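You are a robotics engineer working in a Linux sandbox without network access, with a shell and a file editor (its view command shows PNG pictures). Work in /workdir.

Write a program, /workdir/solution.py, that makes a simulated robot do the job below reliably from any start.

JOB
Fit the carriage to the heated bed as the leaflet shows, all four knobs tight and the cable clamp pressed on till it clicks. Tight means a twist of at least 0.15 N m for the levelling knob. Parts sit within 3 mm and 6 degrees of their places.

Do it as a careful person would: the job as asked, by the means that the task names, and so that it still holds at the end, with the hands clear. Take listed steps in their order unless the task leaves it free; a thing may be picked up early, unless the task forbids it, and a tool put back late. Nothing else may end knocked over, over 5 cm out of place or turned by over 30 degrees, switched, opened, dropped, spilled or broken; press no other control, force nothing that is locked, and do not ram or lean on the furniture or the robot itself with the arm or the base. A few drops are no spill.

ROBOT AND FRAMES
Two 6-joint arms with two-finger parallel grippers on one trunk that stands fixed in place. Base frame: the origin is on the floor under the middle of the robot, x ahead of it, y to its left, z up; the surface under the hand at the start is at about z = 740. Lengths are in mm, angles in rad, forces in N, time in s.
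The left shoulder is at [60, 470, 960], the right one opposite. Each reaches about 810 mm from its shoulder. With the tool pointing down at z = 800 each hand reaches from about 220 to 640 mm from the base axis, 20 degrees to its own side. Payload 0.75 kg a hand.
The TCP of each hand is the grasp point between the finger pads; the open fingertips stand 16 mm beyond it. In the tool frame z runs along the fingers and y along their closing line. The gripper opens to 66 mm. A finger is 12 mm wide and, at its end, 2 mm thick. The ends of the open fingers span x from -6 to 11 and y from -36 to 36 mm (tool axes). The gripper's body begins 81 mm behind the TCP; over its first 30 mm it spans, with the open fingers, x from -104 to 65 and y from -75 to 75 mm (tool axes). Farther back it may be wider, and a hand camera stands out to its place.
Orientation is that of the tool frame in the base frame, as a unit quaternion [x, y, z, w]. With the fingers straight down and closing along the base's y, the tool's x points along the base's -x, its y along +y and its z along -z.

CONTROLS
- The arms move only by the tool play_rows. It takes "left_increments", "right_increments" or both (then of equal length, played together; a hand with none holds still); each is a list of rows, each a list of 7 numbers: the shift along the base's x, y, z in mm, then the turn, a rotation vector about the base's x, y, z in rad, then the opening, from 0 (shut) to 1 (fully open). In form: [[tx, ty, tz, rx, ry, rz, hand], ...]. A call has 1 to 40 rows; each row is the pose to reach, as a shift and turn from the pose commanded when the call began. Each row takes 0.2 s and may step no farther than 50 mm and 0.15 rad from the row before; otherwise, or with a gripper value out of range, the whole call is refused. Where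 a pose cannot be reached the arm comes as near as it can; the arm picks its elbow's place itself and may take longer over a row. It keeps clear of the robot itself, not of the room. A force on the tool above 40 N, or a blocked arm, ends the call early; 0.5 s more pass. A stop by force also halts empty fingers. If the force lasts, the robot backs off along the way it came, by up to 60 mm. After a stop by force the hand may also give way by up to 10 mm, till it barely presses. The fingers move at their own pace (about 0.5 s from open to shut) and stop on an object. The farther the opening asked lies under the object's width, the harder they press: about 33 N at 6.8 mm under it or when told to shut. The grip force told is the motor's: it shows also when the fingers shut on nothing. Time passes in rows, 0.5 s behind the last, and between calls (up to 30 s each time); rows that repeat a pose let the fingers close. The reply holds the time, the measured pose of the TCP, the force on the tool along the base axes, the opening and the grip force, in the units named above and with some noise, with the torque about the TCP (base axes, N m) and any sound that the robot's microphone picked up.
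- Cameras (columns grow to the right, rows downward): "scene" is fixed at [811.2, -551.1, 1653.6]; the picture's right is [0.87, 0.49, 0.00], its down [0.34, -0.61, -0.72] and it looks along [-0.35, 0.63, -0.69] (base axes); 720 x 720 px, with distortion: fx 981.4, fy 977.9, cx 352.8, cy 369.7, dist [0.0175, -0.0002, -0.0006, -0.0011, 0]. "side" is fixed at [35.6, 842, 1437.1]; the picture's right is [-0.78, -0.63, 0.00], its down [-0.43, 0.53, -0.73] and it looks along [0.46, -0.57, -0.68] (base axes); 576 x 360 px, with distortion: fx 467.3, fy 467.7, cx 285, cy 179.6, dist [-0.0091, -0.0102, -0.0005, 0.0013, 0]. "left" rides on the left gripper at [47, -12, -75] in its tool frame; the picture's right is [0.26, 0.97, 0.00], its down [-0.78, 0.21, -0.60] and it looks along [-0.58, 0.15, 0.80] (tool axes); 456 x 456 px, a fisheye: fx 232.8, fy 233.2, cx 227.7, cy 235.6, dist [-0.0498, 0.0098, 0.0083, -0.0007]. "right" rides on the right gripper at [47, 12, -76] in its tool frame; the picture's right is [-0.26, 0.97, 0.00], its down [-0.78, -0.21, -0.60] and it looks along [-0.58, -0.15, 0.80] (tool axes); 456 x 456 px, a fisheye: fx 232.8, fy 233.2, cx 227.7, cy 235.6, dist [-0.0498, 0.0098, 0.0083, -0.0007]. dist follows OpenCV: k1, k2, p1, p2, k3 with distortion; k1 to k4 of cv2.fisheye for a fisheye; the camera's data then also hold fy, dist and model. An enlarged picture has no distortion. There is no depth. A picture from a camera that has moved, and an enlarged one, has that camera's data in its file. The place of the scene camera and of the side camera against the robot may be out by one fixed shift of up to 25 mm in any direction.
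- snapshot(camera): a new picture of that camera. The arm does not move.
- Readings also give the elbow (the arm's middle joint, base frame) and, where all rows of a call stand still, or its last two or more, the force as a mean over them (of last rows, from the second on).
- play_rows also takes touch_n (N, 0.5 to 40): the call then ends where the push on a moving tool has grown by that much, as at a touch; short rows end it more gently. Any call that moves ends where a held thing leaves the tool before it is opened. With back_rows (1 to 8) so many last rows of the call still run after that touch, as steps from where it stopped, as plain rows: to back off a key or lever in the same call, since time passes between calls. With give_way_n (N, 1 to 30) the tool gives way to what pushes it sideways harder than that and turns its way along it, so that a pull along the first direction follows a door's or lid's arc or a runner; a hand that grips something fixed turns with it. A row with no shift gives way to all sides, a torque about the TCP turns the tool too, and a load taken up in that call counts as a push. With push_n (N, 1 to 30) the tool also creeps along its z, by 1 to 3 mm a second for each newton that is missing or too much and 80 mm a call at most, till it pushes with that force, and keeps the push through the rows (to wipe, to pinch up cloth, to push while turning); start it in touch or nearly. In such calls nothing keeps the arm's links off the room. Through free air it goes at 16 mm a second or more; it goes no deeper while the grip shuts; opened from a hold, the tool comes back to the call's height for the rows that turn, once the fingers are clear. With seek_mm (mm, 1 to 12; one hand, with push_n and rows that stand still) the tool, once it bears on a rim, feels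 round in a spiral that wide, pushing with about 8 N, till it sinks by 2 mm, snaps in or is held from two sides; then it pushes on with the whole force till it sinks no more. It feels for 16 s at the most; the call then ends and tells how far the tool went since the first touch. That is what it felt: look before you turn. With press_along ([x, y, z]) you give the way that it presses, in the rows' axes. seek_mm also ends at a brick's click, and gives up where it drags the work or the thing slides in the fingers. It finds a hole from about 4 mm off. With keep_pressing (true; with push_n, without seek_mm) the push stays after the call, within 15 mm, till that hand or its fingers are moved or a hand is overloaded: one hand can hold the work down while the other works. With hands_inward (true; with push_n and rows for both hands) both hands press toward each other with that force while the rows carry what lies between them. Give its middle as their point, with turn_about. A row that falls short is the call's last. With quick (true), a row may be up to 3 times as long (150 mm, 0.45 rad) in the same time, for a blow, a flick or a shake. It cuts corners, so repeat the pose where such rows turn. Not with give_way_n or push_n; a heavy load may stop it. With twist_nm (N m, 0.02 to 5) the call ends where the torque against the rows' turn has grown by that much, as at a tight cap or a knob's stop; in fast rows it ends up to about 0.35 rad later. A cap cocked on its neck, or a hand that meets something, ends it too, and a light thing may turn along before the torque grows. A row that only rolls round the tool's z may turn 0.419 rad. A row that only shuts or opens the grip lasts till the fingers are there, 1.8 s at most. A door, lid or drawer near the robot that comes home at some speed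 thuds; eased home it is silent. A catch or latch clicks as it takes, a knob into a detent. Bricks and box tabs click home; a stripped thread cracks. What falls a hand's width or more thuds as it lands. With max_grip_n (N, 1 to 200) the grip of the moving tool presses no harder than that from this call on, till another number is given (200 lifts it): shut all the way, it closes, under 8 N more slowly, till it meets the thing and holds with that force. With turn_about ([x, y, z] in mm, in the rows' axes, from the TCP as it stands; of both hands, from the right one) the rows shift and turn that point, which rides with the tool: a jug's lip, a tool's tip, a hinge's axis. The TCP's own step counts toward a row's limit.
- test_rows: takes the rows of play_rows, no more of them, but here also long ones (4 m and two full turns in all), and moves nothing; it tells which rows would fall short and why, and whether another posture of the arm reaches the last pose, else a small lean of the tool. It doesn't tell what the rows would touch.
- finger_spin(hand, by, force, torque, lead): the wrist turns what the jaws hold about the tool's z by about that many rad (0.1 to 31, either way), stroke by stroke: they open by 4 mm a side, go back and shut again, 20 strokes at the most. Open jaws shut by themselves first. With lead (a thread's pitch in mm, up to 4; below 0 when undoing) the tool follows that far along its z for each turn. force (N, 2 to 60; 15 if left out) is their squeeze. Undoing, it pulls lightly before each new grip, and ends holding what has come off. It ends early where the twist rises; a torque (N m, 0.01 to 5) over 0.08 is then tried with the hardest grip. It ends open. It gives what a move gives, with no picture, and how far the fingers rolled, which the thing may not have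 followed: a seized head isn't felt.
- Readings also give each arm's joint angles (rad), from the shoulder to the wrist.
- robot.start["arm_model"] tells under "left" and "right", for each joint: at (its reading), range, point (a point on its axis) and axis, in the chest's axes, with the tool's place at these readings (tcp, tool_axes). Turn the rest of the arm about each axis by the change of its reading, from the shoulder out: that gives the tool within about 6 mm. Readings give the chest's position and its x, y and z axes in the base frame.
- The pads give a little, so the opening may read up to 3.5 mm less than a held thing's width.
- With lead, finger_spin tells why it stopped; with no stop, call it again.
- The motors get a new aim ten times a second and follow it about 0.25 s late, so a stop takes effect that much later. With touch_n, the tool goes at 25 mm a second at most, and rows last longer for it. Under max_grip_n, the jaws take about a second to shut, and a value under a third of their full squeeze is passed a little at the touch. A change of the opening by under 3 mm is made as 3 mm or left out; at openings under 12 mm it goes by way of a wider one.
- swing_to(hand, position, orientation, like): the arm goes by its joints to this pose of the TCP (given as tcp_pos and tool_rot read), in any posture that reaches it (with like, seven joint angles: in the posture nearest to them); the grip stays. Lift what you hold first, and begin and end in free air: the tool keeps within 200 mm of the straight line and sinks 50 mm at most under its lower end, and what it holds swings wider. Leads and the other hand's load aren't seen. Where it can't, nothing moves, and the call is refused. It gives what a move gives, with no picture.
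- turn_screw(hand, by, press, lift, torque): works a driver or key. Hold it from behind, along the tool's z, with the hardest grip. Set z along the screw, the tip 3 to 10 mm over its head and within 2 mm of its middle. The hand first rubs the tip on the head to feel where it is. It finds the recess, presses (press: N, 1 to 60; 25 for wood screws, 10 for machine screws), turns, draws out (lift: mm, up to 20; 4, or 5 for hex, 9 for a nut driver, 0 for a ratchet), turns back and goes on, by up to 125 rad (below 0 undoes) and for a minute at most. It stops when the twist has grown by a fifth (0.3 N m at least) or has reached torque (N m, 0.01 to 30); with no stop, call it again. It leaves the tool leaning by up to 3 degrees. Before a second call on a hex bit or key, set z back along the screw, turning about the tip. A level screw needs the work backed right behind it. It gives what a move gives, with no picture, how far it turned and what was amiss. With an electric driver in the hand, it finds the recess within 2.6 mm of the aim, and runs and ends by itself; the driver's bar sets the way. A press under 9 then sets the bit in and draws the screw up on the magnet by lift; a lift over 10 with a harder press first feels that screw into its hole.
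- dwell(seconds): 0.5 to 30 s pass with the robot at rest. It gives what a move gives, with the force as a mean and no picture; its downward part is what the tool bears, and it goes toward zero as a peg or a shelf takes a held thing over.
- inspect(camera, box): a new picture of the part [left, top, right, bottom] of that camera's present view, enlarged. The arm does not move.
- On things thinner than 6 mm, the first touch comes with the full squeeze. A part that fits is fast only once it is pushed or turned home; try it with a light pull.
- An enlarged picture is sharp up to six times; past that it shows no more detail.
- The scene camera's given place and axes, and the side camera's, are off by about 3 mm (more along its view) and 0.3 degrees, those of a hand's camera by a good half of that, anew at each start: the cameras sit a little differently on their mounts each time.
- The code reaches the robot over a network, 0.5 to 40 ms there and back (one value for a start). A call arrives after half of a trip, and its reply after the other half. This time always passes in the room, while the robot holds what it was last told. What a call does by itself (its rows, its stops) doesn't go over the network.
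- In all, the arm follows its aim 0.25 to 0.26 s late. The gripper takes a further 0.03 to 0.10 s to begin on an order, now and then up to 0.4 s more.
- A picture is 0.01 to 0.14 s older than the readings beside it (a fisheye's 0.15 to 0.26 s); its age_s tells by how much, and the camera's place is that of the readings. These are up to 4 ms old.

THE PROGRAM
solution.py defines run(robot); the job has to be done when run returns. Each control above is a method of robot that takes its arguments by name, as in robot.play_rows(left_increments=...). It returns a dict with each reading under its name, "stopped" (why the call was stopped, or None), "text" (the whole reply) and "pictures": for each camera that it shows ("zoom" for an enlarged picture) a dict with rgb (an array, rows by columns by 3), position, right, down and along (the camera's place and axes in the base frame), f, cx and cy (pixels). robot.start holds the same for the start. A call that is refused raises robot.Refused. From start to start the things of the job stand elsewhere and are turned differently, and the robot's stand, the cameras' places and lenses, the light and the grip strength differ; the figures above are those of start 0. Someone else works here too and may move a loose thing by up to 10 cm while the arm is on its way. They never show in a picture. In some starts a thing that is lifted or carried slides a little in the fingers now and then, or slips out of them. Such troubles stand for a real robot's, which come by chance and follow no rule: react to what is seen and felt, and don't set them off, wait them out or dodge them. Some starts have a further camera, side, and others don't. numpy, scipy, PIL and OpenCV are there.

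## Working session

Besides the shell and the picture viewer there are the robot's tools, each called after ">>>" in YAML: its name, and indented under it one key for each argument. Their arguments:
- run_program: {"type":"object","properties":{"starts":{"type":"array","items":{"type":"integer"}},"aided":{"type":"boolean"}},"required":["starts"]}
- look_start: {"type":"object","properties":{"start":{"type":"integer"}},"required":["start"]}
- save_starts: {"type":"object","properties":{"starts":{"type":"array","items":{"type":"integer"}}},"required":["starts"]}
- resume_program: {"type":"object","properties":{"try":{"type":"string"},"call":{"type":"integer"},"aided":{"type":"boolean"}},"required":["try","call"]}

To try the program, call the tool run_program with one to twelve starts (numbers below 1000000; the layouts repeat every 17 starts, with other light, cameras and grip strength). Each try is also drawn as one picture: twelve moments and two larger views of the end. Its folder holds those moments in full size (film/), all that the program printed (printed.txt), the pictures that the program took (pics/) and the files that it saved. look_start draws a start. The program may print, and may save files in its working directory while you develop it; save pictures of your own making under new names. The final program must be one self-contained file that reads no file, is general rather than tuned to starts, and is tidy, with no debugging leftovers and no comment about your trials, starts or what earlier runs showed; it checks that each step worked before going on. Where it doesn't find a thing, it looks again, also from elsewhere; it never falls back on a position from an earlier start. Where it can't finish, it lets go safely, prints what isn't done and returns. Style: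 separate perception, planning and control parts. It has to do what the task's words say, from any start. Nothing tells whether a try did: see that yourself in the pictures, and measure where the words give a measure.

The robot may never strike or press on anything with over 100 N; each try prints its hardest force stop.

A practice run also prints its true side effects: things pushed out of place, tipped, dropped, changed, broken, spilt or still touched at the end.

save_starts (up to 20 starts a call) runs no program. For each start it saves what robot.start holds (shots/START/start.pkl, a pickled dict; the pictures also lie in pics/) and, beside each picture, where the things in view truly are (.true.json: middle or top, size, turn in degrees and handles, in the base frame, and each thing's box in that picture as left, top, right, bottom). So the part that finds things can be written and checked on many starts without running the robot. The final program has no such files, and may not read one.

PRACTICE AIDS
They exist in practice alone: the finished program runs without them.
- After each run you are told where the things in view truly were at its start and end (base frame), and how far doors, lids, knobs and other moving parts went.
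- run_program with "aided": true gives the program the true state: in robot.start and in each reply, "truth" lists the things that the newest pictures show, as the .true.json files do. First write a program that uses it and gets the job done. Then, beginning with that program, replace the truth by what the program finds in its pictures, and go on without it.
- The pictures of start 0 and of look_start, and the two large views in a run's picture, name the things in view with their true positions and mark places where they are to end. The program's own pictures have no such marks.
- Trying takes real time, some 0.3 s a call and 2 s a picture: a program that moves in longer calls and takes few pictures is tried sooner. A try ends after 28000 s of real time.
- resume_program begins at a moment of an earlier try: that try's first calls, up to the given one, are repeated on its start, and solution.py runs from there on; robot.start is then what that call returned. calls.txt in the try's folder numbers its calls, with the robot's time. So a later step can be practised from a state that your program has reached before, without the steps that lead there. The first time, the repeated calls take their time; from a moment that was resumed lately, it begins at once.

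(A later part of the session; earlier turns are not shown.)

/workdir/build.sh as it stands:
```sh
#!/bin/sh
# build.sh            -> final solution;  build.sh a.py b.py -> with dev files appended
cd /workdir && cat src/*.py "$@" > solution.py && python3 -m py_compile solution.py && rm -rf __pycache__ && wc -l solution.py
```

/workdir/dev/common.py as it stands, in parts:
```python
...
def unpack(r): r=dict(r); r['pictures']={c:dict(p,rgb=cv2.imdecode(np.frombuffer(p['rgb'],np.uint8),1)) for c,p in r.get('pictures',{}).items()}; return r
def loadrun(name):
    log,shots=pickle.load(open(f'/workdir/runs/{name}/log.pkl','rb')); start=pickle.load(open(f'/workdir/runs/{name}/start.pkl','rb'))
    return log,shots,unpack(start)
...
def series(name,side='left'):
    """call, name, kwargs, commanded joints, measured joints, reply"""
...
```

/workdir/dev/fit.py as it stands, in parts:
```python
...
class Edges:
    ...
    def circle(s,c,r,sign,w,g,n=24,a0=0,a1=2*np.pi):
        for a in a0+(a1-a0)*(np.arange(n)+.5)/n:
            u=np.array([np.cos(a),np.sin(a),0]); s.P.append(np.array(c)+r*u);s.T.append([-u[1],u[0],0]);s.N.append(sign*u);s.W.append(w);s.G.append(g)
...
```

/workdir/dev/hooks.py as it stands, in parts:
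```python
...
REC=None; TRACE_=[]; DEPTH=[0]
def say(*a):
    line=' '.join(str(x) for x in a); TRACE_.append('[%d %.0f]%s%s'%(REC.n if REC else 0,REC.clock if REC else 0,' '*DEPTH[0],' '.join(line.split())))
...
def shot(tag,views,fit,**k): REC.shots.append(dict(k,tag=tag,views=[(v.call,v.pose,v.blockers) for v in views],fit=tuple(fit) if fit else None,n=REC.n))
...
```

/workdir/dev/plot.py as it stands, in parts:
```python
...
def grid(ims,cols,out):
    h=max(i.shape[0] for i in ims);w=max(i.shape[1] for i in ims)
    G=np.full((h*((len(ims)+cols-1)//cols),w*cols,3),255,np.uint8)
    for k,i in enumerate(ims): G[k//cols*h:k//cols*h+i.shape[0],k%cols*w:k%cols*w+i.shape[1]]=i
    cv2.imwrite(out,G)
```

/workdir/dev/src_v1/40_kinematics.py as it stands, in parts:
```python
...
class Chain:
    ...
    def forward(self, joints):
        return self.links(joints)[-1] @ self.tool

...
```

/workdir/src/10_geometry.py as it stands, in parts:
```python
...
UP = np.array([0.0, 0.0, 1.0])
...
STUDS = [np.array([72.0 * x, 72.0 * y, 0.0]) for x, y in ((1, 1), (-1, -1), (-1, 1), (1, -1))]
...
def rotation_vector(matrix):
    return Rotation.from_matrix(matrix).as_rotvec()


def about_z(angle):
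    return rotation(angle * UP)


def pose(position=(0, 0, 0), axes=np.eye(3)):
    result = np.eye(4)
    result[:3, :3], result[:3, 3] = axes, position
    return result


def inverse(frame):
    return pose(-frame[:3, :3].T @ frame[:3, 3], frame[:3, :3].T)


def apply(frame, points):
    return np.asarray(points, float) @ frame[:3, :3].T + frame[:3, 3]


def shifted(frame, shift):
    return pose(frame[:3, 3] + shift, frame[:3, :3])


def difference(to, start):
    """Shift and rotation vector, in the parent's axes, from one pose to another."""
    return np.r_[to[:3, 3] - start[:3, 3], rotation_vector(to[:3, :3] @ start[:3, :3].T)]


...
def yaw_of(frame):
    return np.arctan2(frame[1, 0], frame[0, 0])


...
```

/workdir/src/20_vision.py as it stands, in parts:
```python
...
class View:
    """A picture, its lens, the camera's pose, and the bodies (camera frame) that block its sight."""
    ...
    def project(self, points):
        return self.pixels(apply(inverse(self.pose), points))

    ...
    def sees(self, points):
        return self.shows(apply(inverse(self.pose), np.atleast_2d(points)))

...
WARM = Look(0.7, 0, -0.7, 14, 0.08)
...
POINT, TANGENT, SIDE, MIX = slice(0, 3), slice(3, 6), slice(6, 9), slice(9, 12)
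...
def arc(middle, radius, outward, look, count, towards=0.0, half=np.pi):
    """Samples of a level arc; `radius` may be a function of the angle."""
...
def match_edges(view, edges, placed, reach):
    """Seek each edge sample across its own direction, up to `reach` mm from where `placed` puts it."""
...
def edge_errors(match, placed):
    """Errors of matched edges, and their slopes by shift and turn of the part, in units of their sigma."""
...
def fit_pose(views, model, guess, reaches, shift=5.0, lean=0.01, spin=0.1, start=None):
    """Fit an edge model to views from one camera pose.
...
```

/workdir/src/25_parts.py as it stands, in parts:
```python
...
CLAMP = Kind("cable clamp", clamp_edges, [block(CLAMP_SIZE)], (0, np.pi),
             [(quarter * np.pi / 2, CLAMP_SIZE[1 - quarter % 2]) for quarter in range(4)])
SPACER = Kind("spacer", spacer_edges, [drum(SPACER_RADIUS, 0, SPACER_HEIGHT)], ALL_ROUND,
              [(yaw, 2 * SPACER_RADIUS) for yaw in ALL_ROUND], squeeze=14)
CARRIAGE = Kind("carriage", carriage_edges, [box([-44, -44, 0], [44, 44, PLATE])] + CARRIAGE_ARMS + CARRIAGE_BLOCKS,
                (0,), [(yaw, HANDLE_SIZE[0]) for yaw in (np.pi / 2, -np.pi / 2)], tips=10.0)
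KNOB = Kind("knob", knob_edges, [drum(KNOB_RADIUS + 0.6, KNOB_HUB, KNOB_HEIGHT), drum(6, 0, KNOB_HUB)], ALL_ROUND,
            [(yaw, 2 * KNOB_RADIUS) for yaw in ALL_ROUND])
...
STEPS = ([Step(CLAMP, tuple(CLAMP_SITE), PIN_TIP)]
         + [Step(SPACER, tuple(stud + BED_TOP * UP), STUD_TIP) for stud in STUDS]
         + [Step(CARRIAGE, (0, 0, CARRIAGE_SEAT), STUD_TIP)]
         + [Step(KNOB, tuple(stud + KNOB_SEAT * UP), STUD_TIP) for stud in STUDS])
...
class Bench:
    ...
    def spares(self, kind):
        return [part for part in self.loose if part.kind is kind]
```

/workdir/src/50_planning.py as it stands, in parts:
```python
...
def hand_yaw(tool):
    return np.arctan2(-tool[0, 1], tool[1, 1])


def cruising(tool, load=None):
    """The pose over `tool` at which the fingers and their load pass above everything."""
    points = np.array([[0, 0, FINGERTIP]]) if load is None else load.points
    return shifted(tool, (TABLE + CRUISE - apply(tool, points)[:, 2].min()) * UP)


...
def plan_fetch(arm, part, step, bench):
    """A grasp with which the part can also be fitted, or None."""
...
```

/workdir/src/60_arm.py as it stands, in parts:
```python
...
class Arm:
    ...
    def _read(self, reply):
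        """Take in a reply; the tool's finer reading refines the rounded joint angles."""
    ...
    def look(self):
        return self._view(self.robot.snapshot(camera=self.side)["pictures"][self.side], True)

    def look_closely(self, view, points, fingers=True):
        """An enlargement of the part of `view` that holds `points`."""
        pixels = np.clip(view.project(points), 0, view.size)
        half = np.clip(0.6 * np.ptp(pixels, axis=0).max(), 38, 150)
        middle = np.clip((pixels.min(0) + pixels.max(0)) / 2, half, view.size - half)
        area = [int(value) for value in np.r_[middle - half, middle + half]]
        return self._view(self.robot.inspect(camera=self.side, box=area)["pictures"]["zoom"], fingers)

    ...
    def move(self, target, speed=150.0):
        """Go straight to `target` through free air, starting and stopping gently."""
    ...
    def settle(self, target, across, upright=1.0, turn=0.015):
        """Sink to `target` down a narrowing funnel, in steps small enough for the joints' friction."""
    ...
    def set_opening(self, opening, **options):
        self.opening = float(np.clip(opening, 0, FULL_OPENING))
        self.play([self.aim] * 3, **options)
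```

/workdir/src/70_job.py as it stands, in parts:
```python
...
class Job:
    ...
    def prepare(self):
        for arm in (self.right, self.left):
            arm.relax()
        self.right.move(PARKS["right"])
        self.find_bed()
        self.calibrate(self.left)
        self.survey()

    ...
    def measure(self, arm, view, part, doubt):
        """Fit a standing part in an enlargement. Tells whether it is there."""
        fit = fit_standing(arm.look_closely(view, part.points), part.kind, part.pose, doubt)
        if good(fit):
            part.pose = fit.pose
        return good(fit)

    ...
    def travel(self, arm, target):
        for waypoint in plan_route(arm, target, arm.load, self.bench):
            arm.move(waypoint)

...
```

```bash
cd /workdir && grep -v "standing" runs/024_start18/trace.txt | cut -c1-250 | sed -n '9,40p'; grep -n "clamp" runs/024_start18/trace.txt | head -8| cut -c1-200; grep -n -A12 "calibrate right" runs/022_start18/trace.txt | tail -4 | cut -c1-250
```

```text
[23 65] sight 0.97/1031 dist 201 misfit [1.89 2.07 2.7 0.94 1.62 0.97 2.3 1.54] err [ -0.05 -4.62 0.25 -53.53 -10.73 12.96 0.32 1.34 1.7 0.76 -0.89 -0.32]
[25 70] sight 0.95/819 dist 214 misfit [2.05 1.96 2.85 0.94 1.59 1. 2.39 1.41 3.36] err [ -0.09 -5.17 0.79 -53.62 -11.44 12.12 0.1 1.41 1.5 1.47 -0.41 -0.31]
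[27 75] sight 0.98/675 dist 239 misfit [1.85 1.9 2.87 1.02 1.63 0.96 2.48 1.47 3.43 1.24] err [ 0.05 -5.87 1.82 -53.47 -11.76 12.72 0.13 1.42 1.44 1.31 -0.38 -0.32]
[27 75] sight 0.98/675 dist 239 misfit [1.85 1.9 2.87 1.02 1.63 0.96 2.48 1.47 3.43 1.24] err [ 0.02 -5.87 1.82 -53.47 -11.76 12.72 0.13 1.42 1.44 1.31 -0.38 -0.32]
[27 75]survey
[44 100]known riage(384,519) pacer(362,-46) pacer(438,-17) knob(355,176) knob(417,125) knob(498,133) knob(598,153) clamp(560,-31) pacer(314,90) pacer(327,128) leaflet 754
[44 100]===== fit 0 cable clamp T(516,291,758 y-94 t0)
[44 100] bring_near [560.89 -31.37 743.15]
[45 110]  calibrate right
[50 121]   sight 0.87/881 dist 416
[53 124]   sight 0.62/901 dist 369
[56 127]   sight 0.89/656 dist 392
[61 135]   sight 0.88/691 dist 366
[64 137]   sight 0.65/794 dist 415
[67 140]   sight 0.77/1002 dist 391
[70 144]   sight 0.76/958 dist 420
[73 147]   sight 0.67/641 dist 376 misfit [6.31 2.63 1.32 8.24 4.34 1.75 6.5 3.45] err [-28.5 0.58 -5.12 67.32 24.72 -38.73 -0.45 0.76 4.83 4.8 2.21 -0.36]
[76 150]   sight 0.90/471 dist 410 misfit [6.49 2.37 1.47 7.75 4.72 2.7 5.56 4.54 2.72] err [-27.19 0.32 -4.88 66.79 24.28 -36.52 -0.94 0.24 5.18 5.07 2.22 -0.28]
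[76 150]   sight 0.90/471 dist 410 misfit [6.62 1.51 1.52 3.01 1.95 5.95 4.21 3.61] err [-25.08 -3.75 -2.31 66.61 25.87 -31.02 -0.27 1.2 6.18 7.46 2.56 -0.4 ]
[76 150]  pick right [560.89 -31.37 743.15]
[81 160]   TROUBLE in pick it is not where it was seen
[81 160] withdraw
[86 178] bed True 1.00/341 [ 1.1 0.48 -1.17 -0.03 -0.27 -0.03]
[86 178] survey
[94 194] known riage(384,519) pacer(362,-46) pacer(438,-17) knob(355,176) knob(417,125) knob(498,133) knob(598,153) pacer(314,90) pacer(327,128) clamp(561,-31) leaflet 754
[94 194] see_seated
[95 194]  bed True 0.77/124 [ 1.4 1.4 1.23 0.31 -0.07 0.2 ]
[98 200]  bed True 0.98/683 [-2.73 -2.03 -0.45 -0.1 0.11 -0.11]
[101 204]  bed True 0.87/728 [-0.24 -0.47 0.62 -0.12 0.07 -0.02]
[104 212]  bed True 0.87/607 [ 0.3 0.52 -0.51 -0.28 -0.1 -0.05]
[105 212] bring_near [561.03 -31.17 742.68]
[106 218]  pick right [561.03 -31.17 742.68]
21:[42 100]  standing cable clamp 0.95/94 [560.89 -31.37 743.15] [-2.09 0.45 3.15] T(546,-42,747 y-104 t0)
24:[44 100]known riage(384,519) pacer(362,-46) pacer(438,-17) knob(355,176) knob(417,125) knob(498,133) knob(598,153) clamp(560,-31) pacer(314,90) pacer(327,128) leaflet 754
25:[44 100]===== fit 0 cable clamp T(516,291,758 y-94 t0)
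39:[80 160]    standing cable clamp 1.00/102 [541.44 -37.71 738.81] [ 0. 0.41 -1.19] T(546,-42,747 y-104 t0)
46:[94 194]   standing cable clamp 0.95/94 [561.03 -31.17 742.68] [-0.97 1.06 2.68] T(546,-42,747 y-104 t0)
47:[94 194] known riage(384,519) pacer(362,-46) pacer(438,-17) knob(355,176) knob(417,125) knob(498,133) knob(598,153) pacer(314,90) pacer(327,128) clamp(561,-31) leaflet 754
50:[96 194]  standing cable clamp 0.00/0 [590.46 300.18 744.99] [0. 0. 0.] T(546,-42,747 y-104 t0)
52:[99 200]  standing cable clamp 0.10/12 [588.49 302.91 750.77] [0.76 4.9 6.37] T(546,-42,747 y-104 t0)
38-[79 149]   sight 0.79/549 dist 411 misfit [3.79 5.73 2.08 7.5 4.34 1.56 7.6 2.81 5.34] err [-31.76 11.38 -22.4 67.37 32.01 -48.26 -0.13 0.03 3.49 2.06 0.54 -0.25]
39-[79 149]   sight 0.79/549 dist 411
40-[79 149]  pick right [560.39 -31.15 743. ]
41-[83 159]    standing cable clamp 1.00/102 [544.76 -41.67 738.59] [-0.18 0.59 -1.41] T(546,-42,747 y-104 t0)
```

```bash
cd /workdir && cat >> dev/common.py <<'E'
def pic(log,n):
    for m,f,k,r in log:
        if m==n: return list(unpack(r)['pictures'].values())[0]
def overlay(log,shot,scale=1):
    """edge model of a logged fit drawn on its picture"""
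    call,P,B=shot['views'][0]; p=pic(log,call); v=View(p,P,B); im=cv2.resize(p['rgb'][...,::-1].copy(),None,fx=scale,fy=scale,interpolation=cv2.INTER_CUBIC)
    if shot['fit'] is not None:
        F=shot['fit'][0]; model=bed_edges if shot['tag']=='bed' else {k.name:k for k in (CLAMP,SPACER,KNOB,CARRIAGE)}[shot['kind']].edges
        E=model((inverse(F)@P)[:3,3]); X=apply(F,E[:,POINT]); X=X[v.sees(X)]
        for u in v.project(X): cv2.circle(im,tuple(((u+.5)*scale).astype(int).tolist()),1,(0,255,0),-1)
    cv2.putText(im,'%d %s %s'%(call,shot['tag'],'%.2f/%d'%shot['fit'][1:3] if shot['fit'] else ''),(4,16),0,.5,(255,255,255),2); cv2.putText(im,'%d %s %s'%(call,shot['tag'],'%.2f/%d'%shot['fit'][1:3] if shot['fit'] else ''),(4,16),0,.5,(0,0,0),1)
    return im
def show(run,calls,cols=3,size=456):
    log,shots,_=loadrun(run); ims=[]
    for c in calls:
        s=[s for s in shots if s.get('views') and s['views'][0][0]==c and s['tag']!='notice']
        im=overlay(log,s[-1]) if s else pic(log,c)['rgb'][...,::-1].copy()
        ims.append(cv2.resize(im,(size,size),interpolation=cv2.INTER_AREA))
    grid(ims,cols,'/workdir/v/a.png')
E
python3 - <<'E'
exec(open('/workdir/dev/common.py').read())
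log,shots,_=loadrun('024_start29')
for s in shots:
    if s['tag']=='way' and s['name']=='thread': print(s['n']); print(s['way'])
show('024_start29',[140,148,149,175,176])
E
```

```text
92
[[ -3.55   0.88 -10.66   0.25  -0.28  -0.39  -4.96]
 [ -3.79   1.17 -10.39   0.31  -0.23  -0.4   -4.12]
 [ -3.95   1.53  -9.76   0.35  -0.17  -0.34  -3.57]
 [ -4.3    1.73  -8.78   0.41  -0.09  -0.29  -3.35]
 [ -3.22   2.64  -7.33   0.68  -0.41  -0.46  -3.5 ]
 [ -3.16   1.44  -7.15   0.36  -0.48  -0.49  -3.62]
 [ -2.76   1.35  -6.1    0.26  -0.57  -0.42  -3.42]
 [ -1.11   0.41  -4.15   0.01  -1.02  -0.46  -4.1 ]
 [ -0.93   0.29  -3.48  -0.01  -1.08  -0.53  -4.84]
 [ -1.03   0.38  -3.51  -0.    -1.06  -0.52  -4.88]
 [ -1.09   0.41  -3.04  -0.03  -1.11  -0.53  -4.19]
 [ -0.69   0.18  -1.73  -0.08  -1.24  -0.54  -4.29]
 [ -1.4    0.47  -1.66  -0.01  -1.07  -0.62  -3.16]
 [ -1.48   0.56  -1.68  -0.    -1.06  -0.61  -3.05]
 [ -1.85   0.76  -1.55   0.03  -0.92  -0.53  -3.09]
 [ -0.1    0.01  -0.48  -0.17  -1.36  -0.62  -3.98]
 [ -0.09   0.    -0.4   -0.17  -1.37  -0.62  -2.86]
 [  0.02   0.08  -0.23  -0.17  -1.39  -0.61  -1.83]
 [  0.33  -0.24   1.56  -0.27  -1.55  -0.59  -2.41]
 [  0.82  -0.52   2.33  -0.36  -1.72  -0.62  -2.01]
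 [  1.04  -0.51   3.01  -0.36  -1.74  -0.59  -1.59]
 [  1.15  -0.58   4.39  -0.43  -1.83  -0.57  -1.88]]
174
[[-3.01  0.73 -7.77 -0.08 -0.11 -0.24 -4.85]
 [-2.91  0.64 -7.59 -0.09 -0.14 -0.24 -3.81]
 [-2.42  1.09 -6.87  0.02 -0.3  -0.33 -3.33]
 [-1.89  0.76 -5.34 -0.06 -0.46 -0.37 -3.66]
 [-1.27  0.89 -4.39 -0.03 -0.62 -0.42 -3.42]
 [-0.86  0.96 -3.21 -0.09 -0.74 -0.39 -3.4 ]
 [-1.13  1.12 -2.84 -0.03 -0.62 -0.39 -2.57]
 [-0.36  0.52 -2.27 -0.15 -0.86 -0.42 -3.15]
 [-0.44  0.57 -2.27 -0.16 -0.87 -0.42 -1.95]
 [-0.44  0.47 -2.18 -0.17 -0.88 -0.42 -0.83]
 [-0.52  0.47 -2.18 -0.16 -0.87 -0.43  0.38]
 [-0.44  0.43 -2.23 -0.19 -0.91 -0.43  1.63]
 [-0.6   0.47 -2.19 -0.16 -0.86 -0.43  2.79]
 [-0.62  0.49 -2.18 -0.24 -0.81 -0.44  3.99]
 [-0.68  0.56 -2.19 -0.27 -0.77 -0.4   5.2 ]
 [-0.61  0.52 -2.11 -0.3  -0.82 -0.4   6.31]
 [-0.73  0.63 -2.12 -0.29 -0.81 -0.39  7.52]
 [-0.71  0.62 -1.95 -0.3  -0.82 -0.39  8.54]
 [-0.99  0.85 -1.09 -0.23 -0.75 -0.41  8.88]
 [-1.27  0.81 -0.07 -0.29 -0.92 -0.48  7.82]
 [-1.15  0.86  0.02 -0.24 -0.97 -0.53  7.68]
 [-1.13  0.79  0.1  -0.31 -1.08 -0.49  8.74]
 [-1.05  0.79  0.11 -0.32 -1.09 -0.49  9.87]
 [-0.87  0.74  0.29 -0.32 -1.09 -0.48 10.83]
 [ 5.01 -2.76 11.15 -1.36 -2.75 -0.43  1.1 ]]
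```

View /workdir/v/a.png

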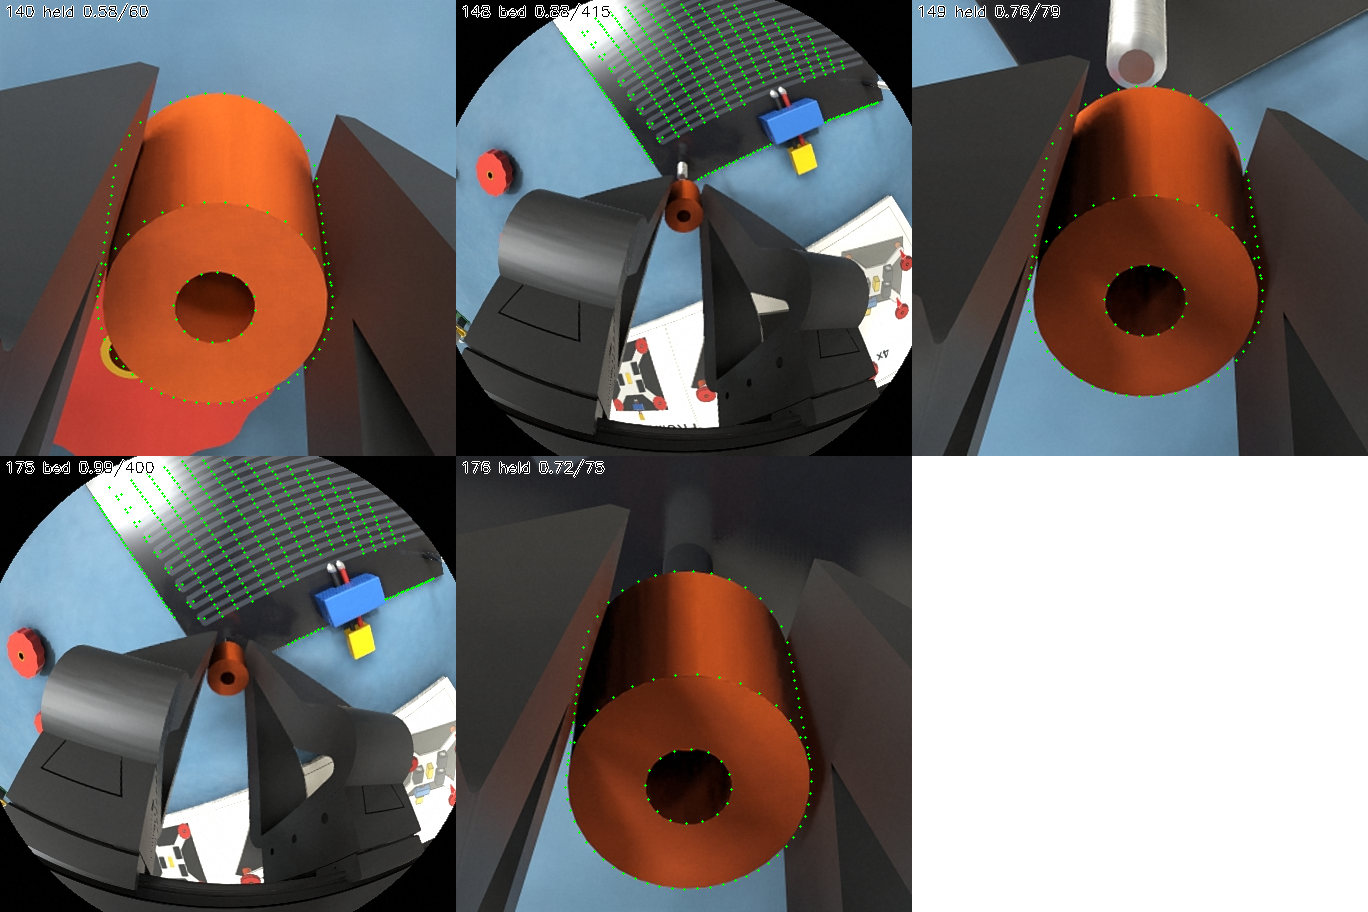

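```bash
cd /workdir && python3 - <<'E'
exec(open('/workdir/dev/common.py').read())
log,shots,start=loadrun('024_start29')
def scaled(model,s):
    s=np.array(s); return lambda eye: model(eye/s)*np.r_[np.tile(s,3),np.ones(6)]
for s in shots:
    if s['tag']=='held' and s['kind']=='spacer':
        call,P,B=s['views'][0]; v=View(pic(log,call),P,B); print('call',call,'w',s['width'])
        res=[]
        for sx in (0.96,1,1.03,1.06):
          for sy in np.arange(0.84,1.01,0.02):
            m=scaled(spacer_edges,[sx,sy,1]); f=fit_pose([v],m,s['guess'],[5,3,2,1,.6],3,.03,.001)
            pl=inverse(P)@f.pose; M=match_edges(v,m(inverse(pl)[:3,3]),pl,.6); e,_=edge_errors(M,pl)
            res.append((np.mean(np.where(M.found,np.minimum(e**2,9),9)),sx,sy,f.share,difference(f.pose,s['fit'][0])*[1,1,1,57,57,57]))
        for r in sorted(res,key=lambda r:r[0])[:4]: print('  %.2f sx %.2f sy %.2f share %.2f'%r[:4],r[4])
E
```

```text
call 140 w 13.5
  4.07 sx 0.96 sy 0.92 share 0.57 [-1.18 -0.35  2.23  0.24 -0.47 -0.  ]
  4.16 sx 1.00 sy 0.94 share 0.58 [-0.12 -0.03  0.28  0.06 -0.14 -0.  ]
  4.20 sx 1.00 sy 0.96 share 0.58 [ 0.25  0.05 -0.59 -0.13  0.31  0.  ]
  4.20 sx 1.03 sy 0.96 share 0.57 [ 0.78  0.24 -1.43 -0.14  0.24  0.  ]
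call 143 w 13.5
  2.49 sx 0.96 sy 0.92 share 0.75 [-1.07  0.59  2.36 -0.21 -0.54  0.  ]
  2.54 sx 1.00 sy 0.96 share 0.74 [ 0.19 -0.14 -0.51  0.06  0.3   0.  ]
  2.57 sx 1.03 sy 0.98 share 0.75 [ 0.99 -0.58 -2.27  0.2   0.71  0.  ]
  2.62 sx 1.06 sy 1.00 share 0.75 [ 1.78 -1.01 -4.01  0.34  1.12  0.  ]
call 149 w 13.5
  2.41 sx 0.96 sy 0.92 share 0.75 [-1.12  0.6   2.36 -0.23 -0.55 -0.  ]
  2.45 sx 1.00 sy 0.96 share 0.75 [ 0.19 -0.14 -0.48  0.05  0.28 -0.  ]
  2.48 sx 1.03 sy 0.98 share 0.75 [ 1.01 -0.59 -2.23  0.19  0.7   0.  ]
  2.53 sx 1.06 sy 1.00 share 0.76 [ 1.83 -1.04 -3.96  0.34  1.12  0.  ]
call 176 w 14.1
  2.72 sx 1.00 sy 0.98 share 0.72 [ 0.1  -0.06 -0.28  0.06  0.15 -0.  ]
  2.78 sx 0.96 sy 0.96 share 0.71 [-0.83  0.45  1.79 -0.04 -0.2   0.  ]
  2.80 sx 1.03 sy 1.00 share 0.72 [ 0.87 -0.47 -2.02  0.24  0.5  -0.  ]
  2.84 sx 0.96 sy 0.94 share 0.72 [-1.1   0.58  2.51 -0.27 -0.57  0.  ]
```

```bash
cd /workdir && cat > dev/e17.py <<'E'

RESUME=('024_start29',127)
def experiment(job):
    job.prepare(); arm=job.left; bench=job.bench
    for part in bench.spares(SPACER)[:2]:
        grasp=plan_fetch(arm,part,STEPS[1],bench); arm.opening=grasp.opening
        job.travel(arm,cruising(grasp.tool)); job.measure(arm,arm.look(),part,8)
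        grasp=plan_fetch(arm,part,STEPS[1],bench)
        arm.move(shifted(grasp.tool,22*UP),70); arm.settle(grasp.tool,across=0.9)
        for f in (0,3,6,10,14,20,200,0):
            arm.set_opening(0 if f else 31,**({'max_grip_n':f} if f else {}))
            arm.robot.dwell(seconds=1.0); arm._read(unp(REC.log[-1][3]))
            v=arm.look(); z=arm.look_closely(v,part.points,fingers=False)
            shot('exp',[z],None,f=f,width=arm.width,guess=pose(part.place,about_z(hand_yaw(arm.tool)))); say('f',f,arm.width,arm.reply['left_grasp_force'])
        job.travel(arm,cruising(arm.tool))
    raise Enough
unp=lambda r:r
Job.run=experiment
E
./build.sh dev/hooks.py dev/e17.py; grep -n "^12[5-9]" runs/024_start29/calls.txt | cut -c1-100
```

```text
1766 solution.py
125:125 177.7 s swing_to
126:126 179.0 s play_rows
127:127 180.7 s play_rows
128:128 185.1 s play_rows
129:129 185.1 s snapshot
```

>>> resume_program:
  try: "024_start29"
  call: 127
  aided: true

```text
start 29: the program ran to its end; ended at 259 s after 89 calls; force stops 0; side effects: none; picture: runs/025_start29/film.png
truly, at the start (base frame, mm): heated bed middle [426.0, 304.0, 758.0], turned -87.0 degrees; bed carriage middle [436.0, 539.0, 752.0], turned -99.0 degrees; silicone spacer middle [369.0, 101.0, 749.0], turned -67.0 degrees; silicone spacer middle [364.0, 40.0, 749.0], turned -88.0 degrees; silicone spacer middle [301.0, -17.0, 749.0], turned -66.0 degrees; silicone spacer middle [374.0, -74.0, 749.0], turned -73.0 degrees; cable clamp middle [409.0, -21.0, 747.0], turned -83.0 degrees; levelling knob middle [415.0, 105.0, 747.0], turned -91.0 degrees; levelling knob middle [314.0, 156.0, 747.0], turned -103.0 degrees; levelling knob middle [525.0, 139.0, 747.0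], turned -60.0 degrees; levelling knob middle [477.0, 67.0, 747.0], turned -84.0 degrees; terminal block middle [370.0, -280.0, 750.0], turned -90.0 degrees; plug-in relay middle [370.0, -335.0, 751.0], turned -90.0 degrees; leaflet middle [714.0, 203.0, 873.0], turned -81.0 degrees; plug-in relay middle [370.0, -390.0, 751.0], turned -90.0 degrees
truly, at the end (base frame, mm): heated bed middle [427.0, 304.0, 758.0], turned -88.0 degrees; bed carriage middle [436.0, 539.0, 752.0], turned -99.0 degrees; silicone spacer middle [369.0, 99.0, 749.0], turned -65.0 degrees; silicone spacer middle [364.0, 40.0, 749.0], turned -87.0 degrees; silicone spacer middle [301.0, -17.0, 749.0], turned -66.0 degrees; silicone spacer middle [374.0, -74.0, 749.0], turned -73.0 degrees; cable clamp middle [492.0, 306.0, 750.0], turned -87.0 degrees; levelling knob middle [415.0, 105.0, 747.0], turned -91.0 degrees; levelling knob middle [314.0, 156.0, 747.0], turned -103.0 degrees; levelling knob middle [525.0, 139.0, 747.0], turned -60.0 degrees; levelling knob middle [477.0, 67.0, 747.0], turned -84.0 degrees; plug-in relay middle [370.0, -390.0, 751.0], turned -90.0 degrees; plug-in relay middle [370.0, -335.0, 751.0], turned -90.0 degrees; terminal block middle [370.0, -280.0, 750.0], turned -90.0 degrees; main board middle [490.0, -370.0, 752.0], turned -90.0 degrees; controller casing middle [490.0, -530.0, 769.0], turned -90.0 degrees
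calls 216 real 117 s
```

```bash
cd /workdir && cat > dev/t33.py <<'E'
exec(open('/workdir/dev/common.py').read())
log,shots,start=loadrun('025_start29')
def scaled(model,s):
    s=np.array(s); return lambda eye: model(eye/s)*np.r_[np.tile(s,3),np.ones(6)]
ims=[]
for s in shots:
    if s['tag']=='exp':
        call,P,B=s['views'][0]; v=View(pic(log,call),P,B); ims.append(cv2.resize(pic(log,call)['rgb'][...,::-1],(300,300),interpolation=cv2.INTER_AREA))
        res=[]
        for sy in np.arange(0.84,1.021,0.01):
            m=scaled(spacer_edges,[1,sy,1]); f=fit_pose([v],m,s['guess'],[5,3,2,1,.6],3,.005,.001)
            pl=inverse(P)@f.pose; M=match_edges(v,m(inverse(pl)[:3,3]),pl,.6); e,_=edge_errors(M,pl)
            res.append((np.mean(np.where(M.found,np.minimum(e**2,9),9)),sy,f.share,f.pose[:3,3],difference(f.pose,s['guess'])[3:]*57))
        r=min(res,key=lambda r:r[0]); print(s['f'],s['width'],'%.2f sy %.2f share %.2f'%r[:3],r[3],r[4])
grid(ims[:8],4,'v/a.png')
E
python3 dev/t33.py; grep " f " runs/025_start29/trace.txt | head -8; python3 -c "
import json,glob
t=json.load(open(glob.glob('/workdir/shots/0/pics/*scene.true.json')[0]))
for x in (t if isinstance(t,list) else t['things']): print(x['name'],x.get('size'))" | sort -u
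```

```text
0 31.2 0.16 sy 1.00 share 0.98 [363.94  95.62 741.76] [-0.01 -0.22  0.  ]
3 14.4 2.01 sy 0.99 share 0.80 [364.17  93.41 741.54] [-0.04 -0.16  0.  ]
6 14.4 2.01 sy 0.99 share 0.80 [364.14  93.37 741.6 ] [-0.04 -0.17  0.  ]
10 14.1 2.15 sy 0.97 share 0.81 [364.11  93.37 741.74] [-0.07 -0.17  0.  ]
14 13.5 2.14 sy 0.96 share 0.78 [364.21  93.26 741.63] [-0.15 -0.13  0.  ]
20 13.2 2.08 sy 0.94 share 0.81 [364.3   93.22 741.58] [-0.07 -0.17  0.  ]
200 12.3 2.15 sy 0.90 share 0.80 [364.38  93.11 741.62] [-0.06 -0.16  0.  ]
0 31.2 0.15 sy 1.00 share 1.00 [364.66  92.99 741.62] [-0.01 -0.19  0.  ]
0 31.2 0.07 sy 1.00 share 1.00 [358.55  34.62 741.62] [-0.01 -0.2   0.  ]
3 15.3 1.90 sy 0.98 share 0.81 [358.43  34.08 741.88] [-0.04 -0.17  0.  ]
6 15.3 1.83 sy 0.98 share 0.82 [358.5   34.08 741.8 ] [-0.02 -0.2   0.  ]
10 15.0 1.99 sy 0.97 share 0.79 [358.63  34.09 741.72] [-0.05 -0.17  0.  ]
14 14.4 2.00 sy 0.96 share 0.79 [358.65  34.13 741.62] [-0.06 -0.14  0.  ]
20 14.1 2.10 sy 0.94 share 0.78 [358.72  34.04 741.54] [-0.04 -0.15  0.  ]
200 13.2 2.18 sy 0.90 share 0.77 [358.76  34.01 741.64] [-0.06 -0.14  0.  ]
0 31.2 0.07 sy 1.00 share 1.00 [358.57  33.91 741.74] [-0.04 -0.2   0.  ]
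bed carriage [166.0, 166.0, 25.0]
cable clamp [36.0, 16.0, 14.0]
heated bed [180.0, 206.0, 36.0]
leaflet [420.0, 193.0, 265.0]
levelling knob [37.0, 37.0, 14.0]
main board [58.0, 92.0, 24.0]
plug-in relay [19.0, 15.0, 23.0]
silicone spacer [16.0, 16.0, 18.0]
terminal block [16.0, 12.0, 21.0]
```

View /workdir/v/a.png

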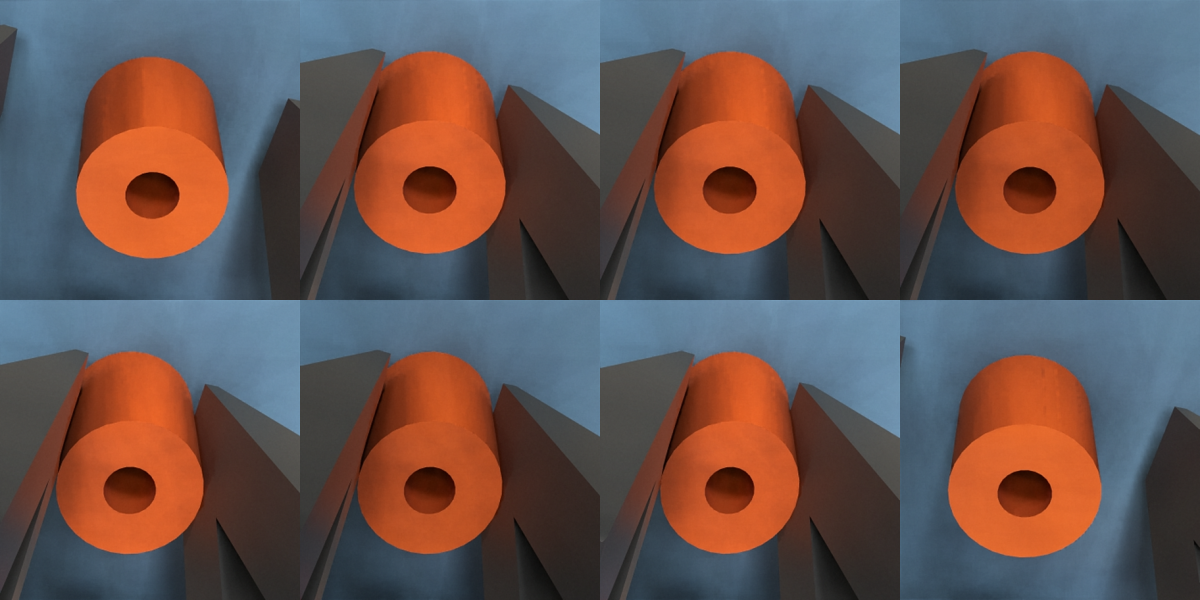

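```bash
cd /workdir && cat > dev/t34.py <<'E'
exec(open('/workdir/dev/common.py').read())
log,shots,start=loadrun('024_start29')
beds={s['views'][0][0]:s for s in shots if s['tag']=='bed'}
for c,s in beds.items():
    F=s['fit'][0]; print(c,F[:3,3],rotation_vector(F[:3,:3]@about_z(-yaw_of(F)))*57.3,'%.2f'%np.degrees(yaw_of(F)),'tip',apply(F,STUDS[0]+36*UP),'sd',np.sqrt(np.diag(s['fit'][3]))*[1,1,1,57,57,57])
ims=[]
for z,b in ((143,142),(149,148),(176,175)):
    s=[s for s in shots if s['tag']=='held' and s['views'][0][0]==z][0]; call,P,B=s['views'][0]; p=pic(log,call); v=View(p,P,B); im=p['rgb'][...,::-1].copy()
    F=beds[b]['fit'][0]
    for r,h in ((1.5,36),(2.5,35),(2.5,20),(2.5,3)):
        for u in v.project(apply(F,arc(STUDS[0]+h*UP,r,1,WARM,24)[:,POINT])): cv2.circle(im,tuple((u+.5).astype(int).tolist()),1,(0,255,0),-1)
    h,w=im.shape[:2]; ims.append(cv2.resize(im[:h//2,w//4:3*w//4],(456,456)))
grid(ims,3,'v/a.png')
E
python3 dev/t34.py
```

```text
64 [411.27 297.17 741.22] [0.07 0.24 0.  ] -87.76 tip [486.19 228.   776.82] sd [0.1  0.07 0.06 0.08 0.06 0.05]
69 [411.16 297.05 740.57] [ 0.25 -0.13 -0.  ] -87.75 tip [485.86 227.77 776.43] sd [0.13 0.08 0.07 0.11 0.07 0.06]
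93 [410.19 297.43 740.61] [ 0.19 -0.24 -0.  ] -87.62 tip [484.96 228.36 776.69] sd [0.14 0.07 0.07 0.11 0.07 0.06]
105 [410.52 297.21 741.1 ] [0.13 0.17 0.  ] -87.61 tip [485.57 228.2  776.72] sd [0.09 0.07 0.06 0.09 0.07 0.06]
107 [410.57 297.24 741.12] [0.12 0.16 0.  ] -87.61 tip [485.61 228.23 776.77] sd [0.09 0.07 0.06 0.09 0.07 0.06]
142 [412.6  296.64 740.31] [ 0.16 -0.09 -0.  ] -87.91 tip [487.13 227.22 776.23] sd [0.05 0.07 0.09 0.13 0.08 0.05]
148 [412.46 296.76 740.23] [ 0.11 -0.05 -0.  ] -87.90 tip [487.03 227.39 776.15] sd [0.05 0.08 0.11 0.14 0.08 0.06]
175 [410.34 298.17 740.32] [ 0.1  -0.02 -0.  ] -88.11 tip [484.66 228.52 776.23] sd [0.05 0.07 0.1  0.14 0.08 0.05]
```

View /workdir/v/a.png

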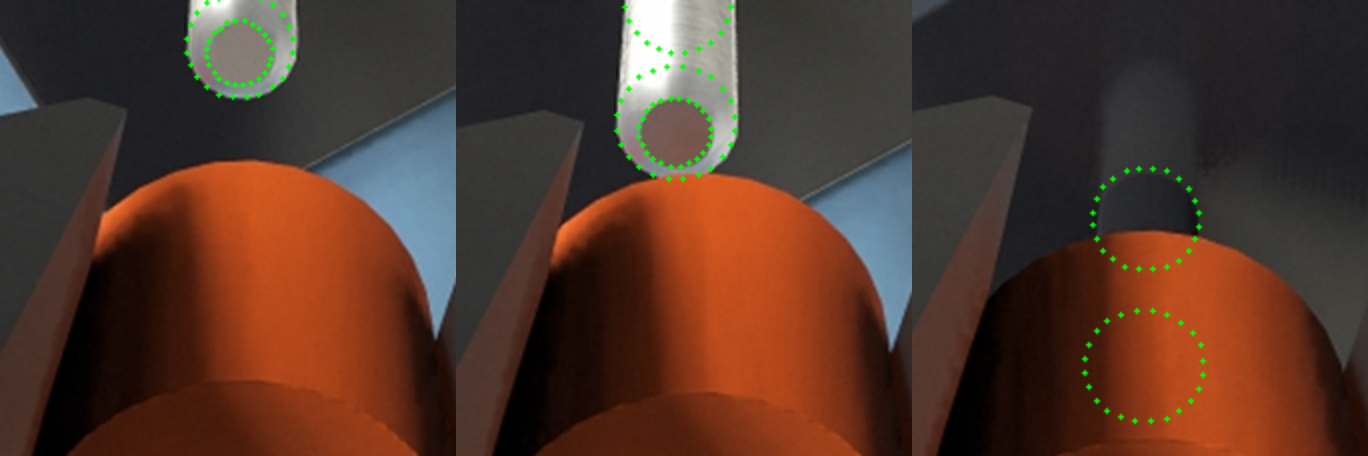

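```bash
cd /workdir && python3 - <<'E'
exec(open('/workdir/dev/common.py').read())
arm,S=series('024_start29')
for (n,f,k,c,m,r),(n0,_,_,c0,m0,r0) in zip(S[1:],S):
    if 155<=n<=192: print(n,f[:2],arm.chain.forward(m)[:3,3].round(1),'lag',np.round((c-m)*1e3,0),'F',r['left_ft_force'],r['left_grip_width'])
print(S[-3][5]['text'][:500] if 0 else [s for s in S if s[0]==189][0][5]['stopped'])
E
```

```text
155 sw [491.4 232.8 796.3] lag [-0. -5. -4.  1. -0. -2.] F [-1.4, 0.3, 5.3] 13.5
156 sw [491.6 232.6 795.9] lag [-0. -3. -5.  0.  3. -2.] F [1.4, -2.1, 5.1] 13.5
157 sw [490.9 233.2 795.3] lag [-0. -4. -5. -1.  1. -2.] F [-10.6, 5.1, 3.6] 13.5
158 sw [491.  233.1 795.3] lag [-0. -2. -4. -1.  0. -2.] F [-1.6, 1.2, 6.0] 13.5
159 sw [491.  233.2 795.2] lag [ 0.  0. -4. -1.  1. -2.] F [-1.8, 1.2, 7.7] 13.5
160 sw [491.1 233.2 795.2] lag [ 0.  3. -4. -1.  1. -2.] F [-11.1, 6.4, 7.4] 13.5
161 sw [491.  233.3 795.3] lag [ 0.  5. -3. -1. -1. -2.] F [-5.4, 2.0, 9.0] 13.5
162 sw [491.2 233.2 795.2] lag [ 0.  8. -4. -1.  1. -2.] F [-0.7, 0.4, 12.5] 13.5
163 sw [491.2 233.2 795.2] lag [-0. 10. -4.  1.  1. -4.] F [-12.6, 7.0, 10.3] 13.5
164 sw [491.2 233.1 795.3] lag [-1. 12. -4.  2.  1. -4.] F [-6.5, 4.6, 12.2] 13.5
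165 sw [491.2 233.1 795.2] lag [-1. 14. -3.  2. -0. -4.] F [-11.8, 6.7, 11.9] 13.5
166 sw [491.3 233.  795.2] lag [-1. 16. -2.  2. -0. -4.] F [-5.1, 2.5, 13.1] 13.5
167 sw [491.3 233.  795. ] lag [-1. 18. -2.  2. -0. -4.] F [-4.7, 2.5, 14.7] 13.5
168 sw [491.5 232.8 794.2] lag [-1. 19. -2.  1.  3. -4.] F [2.5, -0.9, 14.9] 13.8
169 sw [491.9 232.9 793.1] lag [-0. 15.  2.  0.  2. -4.] F [-10.0, 5.7, 13.3] 13.8
170 sw [491.8 232.8 793. ] lag [ 0. 15.  2. -1.  6. -4.] F [1.5, -0.8, 13.3] 13.5
171 sw [491.8 232.9 792.9] lag [ 0. 16.  5. -1.  7. -3.] F [-6.9, 4.4, 13.4] 13.5
172 sw [491.7 232.9 792.9] lag [-0. 18.  5. -1. 10. -3.] F [4.8, -3.2, 14.1] 13.5
173 sw [491.5 232.9 792.8] lag [-0. 21.  4. -1. 15. -3.] F [10.2, -5.4, 14.8] 13.5
174 sw [486.2 236.1 781.9] lag [-0.  1.  3.  1.  6. -4.] F [3.8, -2.9, 5.6] 14.1
177 pl [486.  236.3 781.6] lag [-0.  6.  1.  1.  2. -3.] F [2.5, -1.7, 6.5] 14.1
178 pl [484.9 236.9 777. ] lag [-0.  3. -1.  1.  1. -3.] F [0.4, -0.6, 7.0] 14.1
179 pl [484.3 237.2 774.6] lag [-0.  5. -6.  1. -0. -3.] F [-4.1, 2.2, 8.8] 14.1
180 pl [484.  237.4 769.2] lag [-0. -2. -5. -1. -2. -3.] F [-8.4, 4.4, 4.8] 14.1
181 pl [484.  237.4 765.7] lag [ 0. -2. -8. -1. -2. -4.] F [-11.3, 6.6, 5.2] 14.1
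182 pl [483.9 237.5 762.5] lag [  0.  -2. -12.  -1.  -1.  -3.] F [-11.4, 6.9, 4.6] 14.1
183 pl [484.5 237.2 759. ] lag [ -0.  -5. -12.  -1.  -1.  -3.] F [-13.2, 6.5, 5.5] 14.1
184 pl [485.3 236.8 759.2] lag [  0.   2. -14.  -1.  -4.  -3.] F [-19.2, 11.5, 10.4] 14.1
185 pl [485.5 236.7 759.1] lag [  0.   8. -18.  -1.  -7.  -3.] F [-20.6, 10.4, 12.6] 14.1
186 pl [486.9 236.  758.6] lag [ -0.   9. -12.   0. -14.  -3.] F [-25.0, 13.2, 16.8] 14.1
187 pl [487.  235.9 758.5] lag [ -0.  14. -14.   1. -18.  -3.] F [-25.2, 14.2, 21.3] 14.1
188 pl [487.2 235.9 758.4] lag [ -0.  19. -15.   1. -22.  -5.] F [-26.5, 14.0, 24.1] 14.1
189 pl [486.8 235.9 758.7] lag [ -1.  25. -16.   0. -29.  -5.] F [-3.6, 2.4, 4.2] 14.1
190 sw [486.8 235.9 758.8] lag [  0. -24.  -7.  -0.   0.   0.] F [-2.9, 0.6, 0.1] 14.1
191 pl [489.3 234.8 814. ] lag [  1. -47.  -3.  -2.  -1.   1.] F [15.4, -9.1, -3.8] 14.1
192 pl [326.5 548.  996.2] lag [  1. -25.  -9.   1.   6.   3.] F [3.7, -0.3, -4.3] 14.1
stopped in row 2 (left hand): the force on the tool passed its limit at 40 N (the readings are from after the stop); the commanded pose is now the measured one
```

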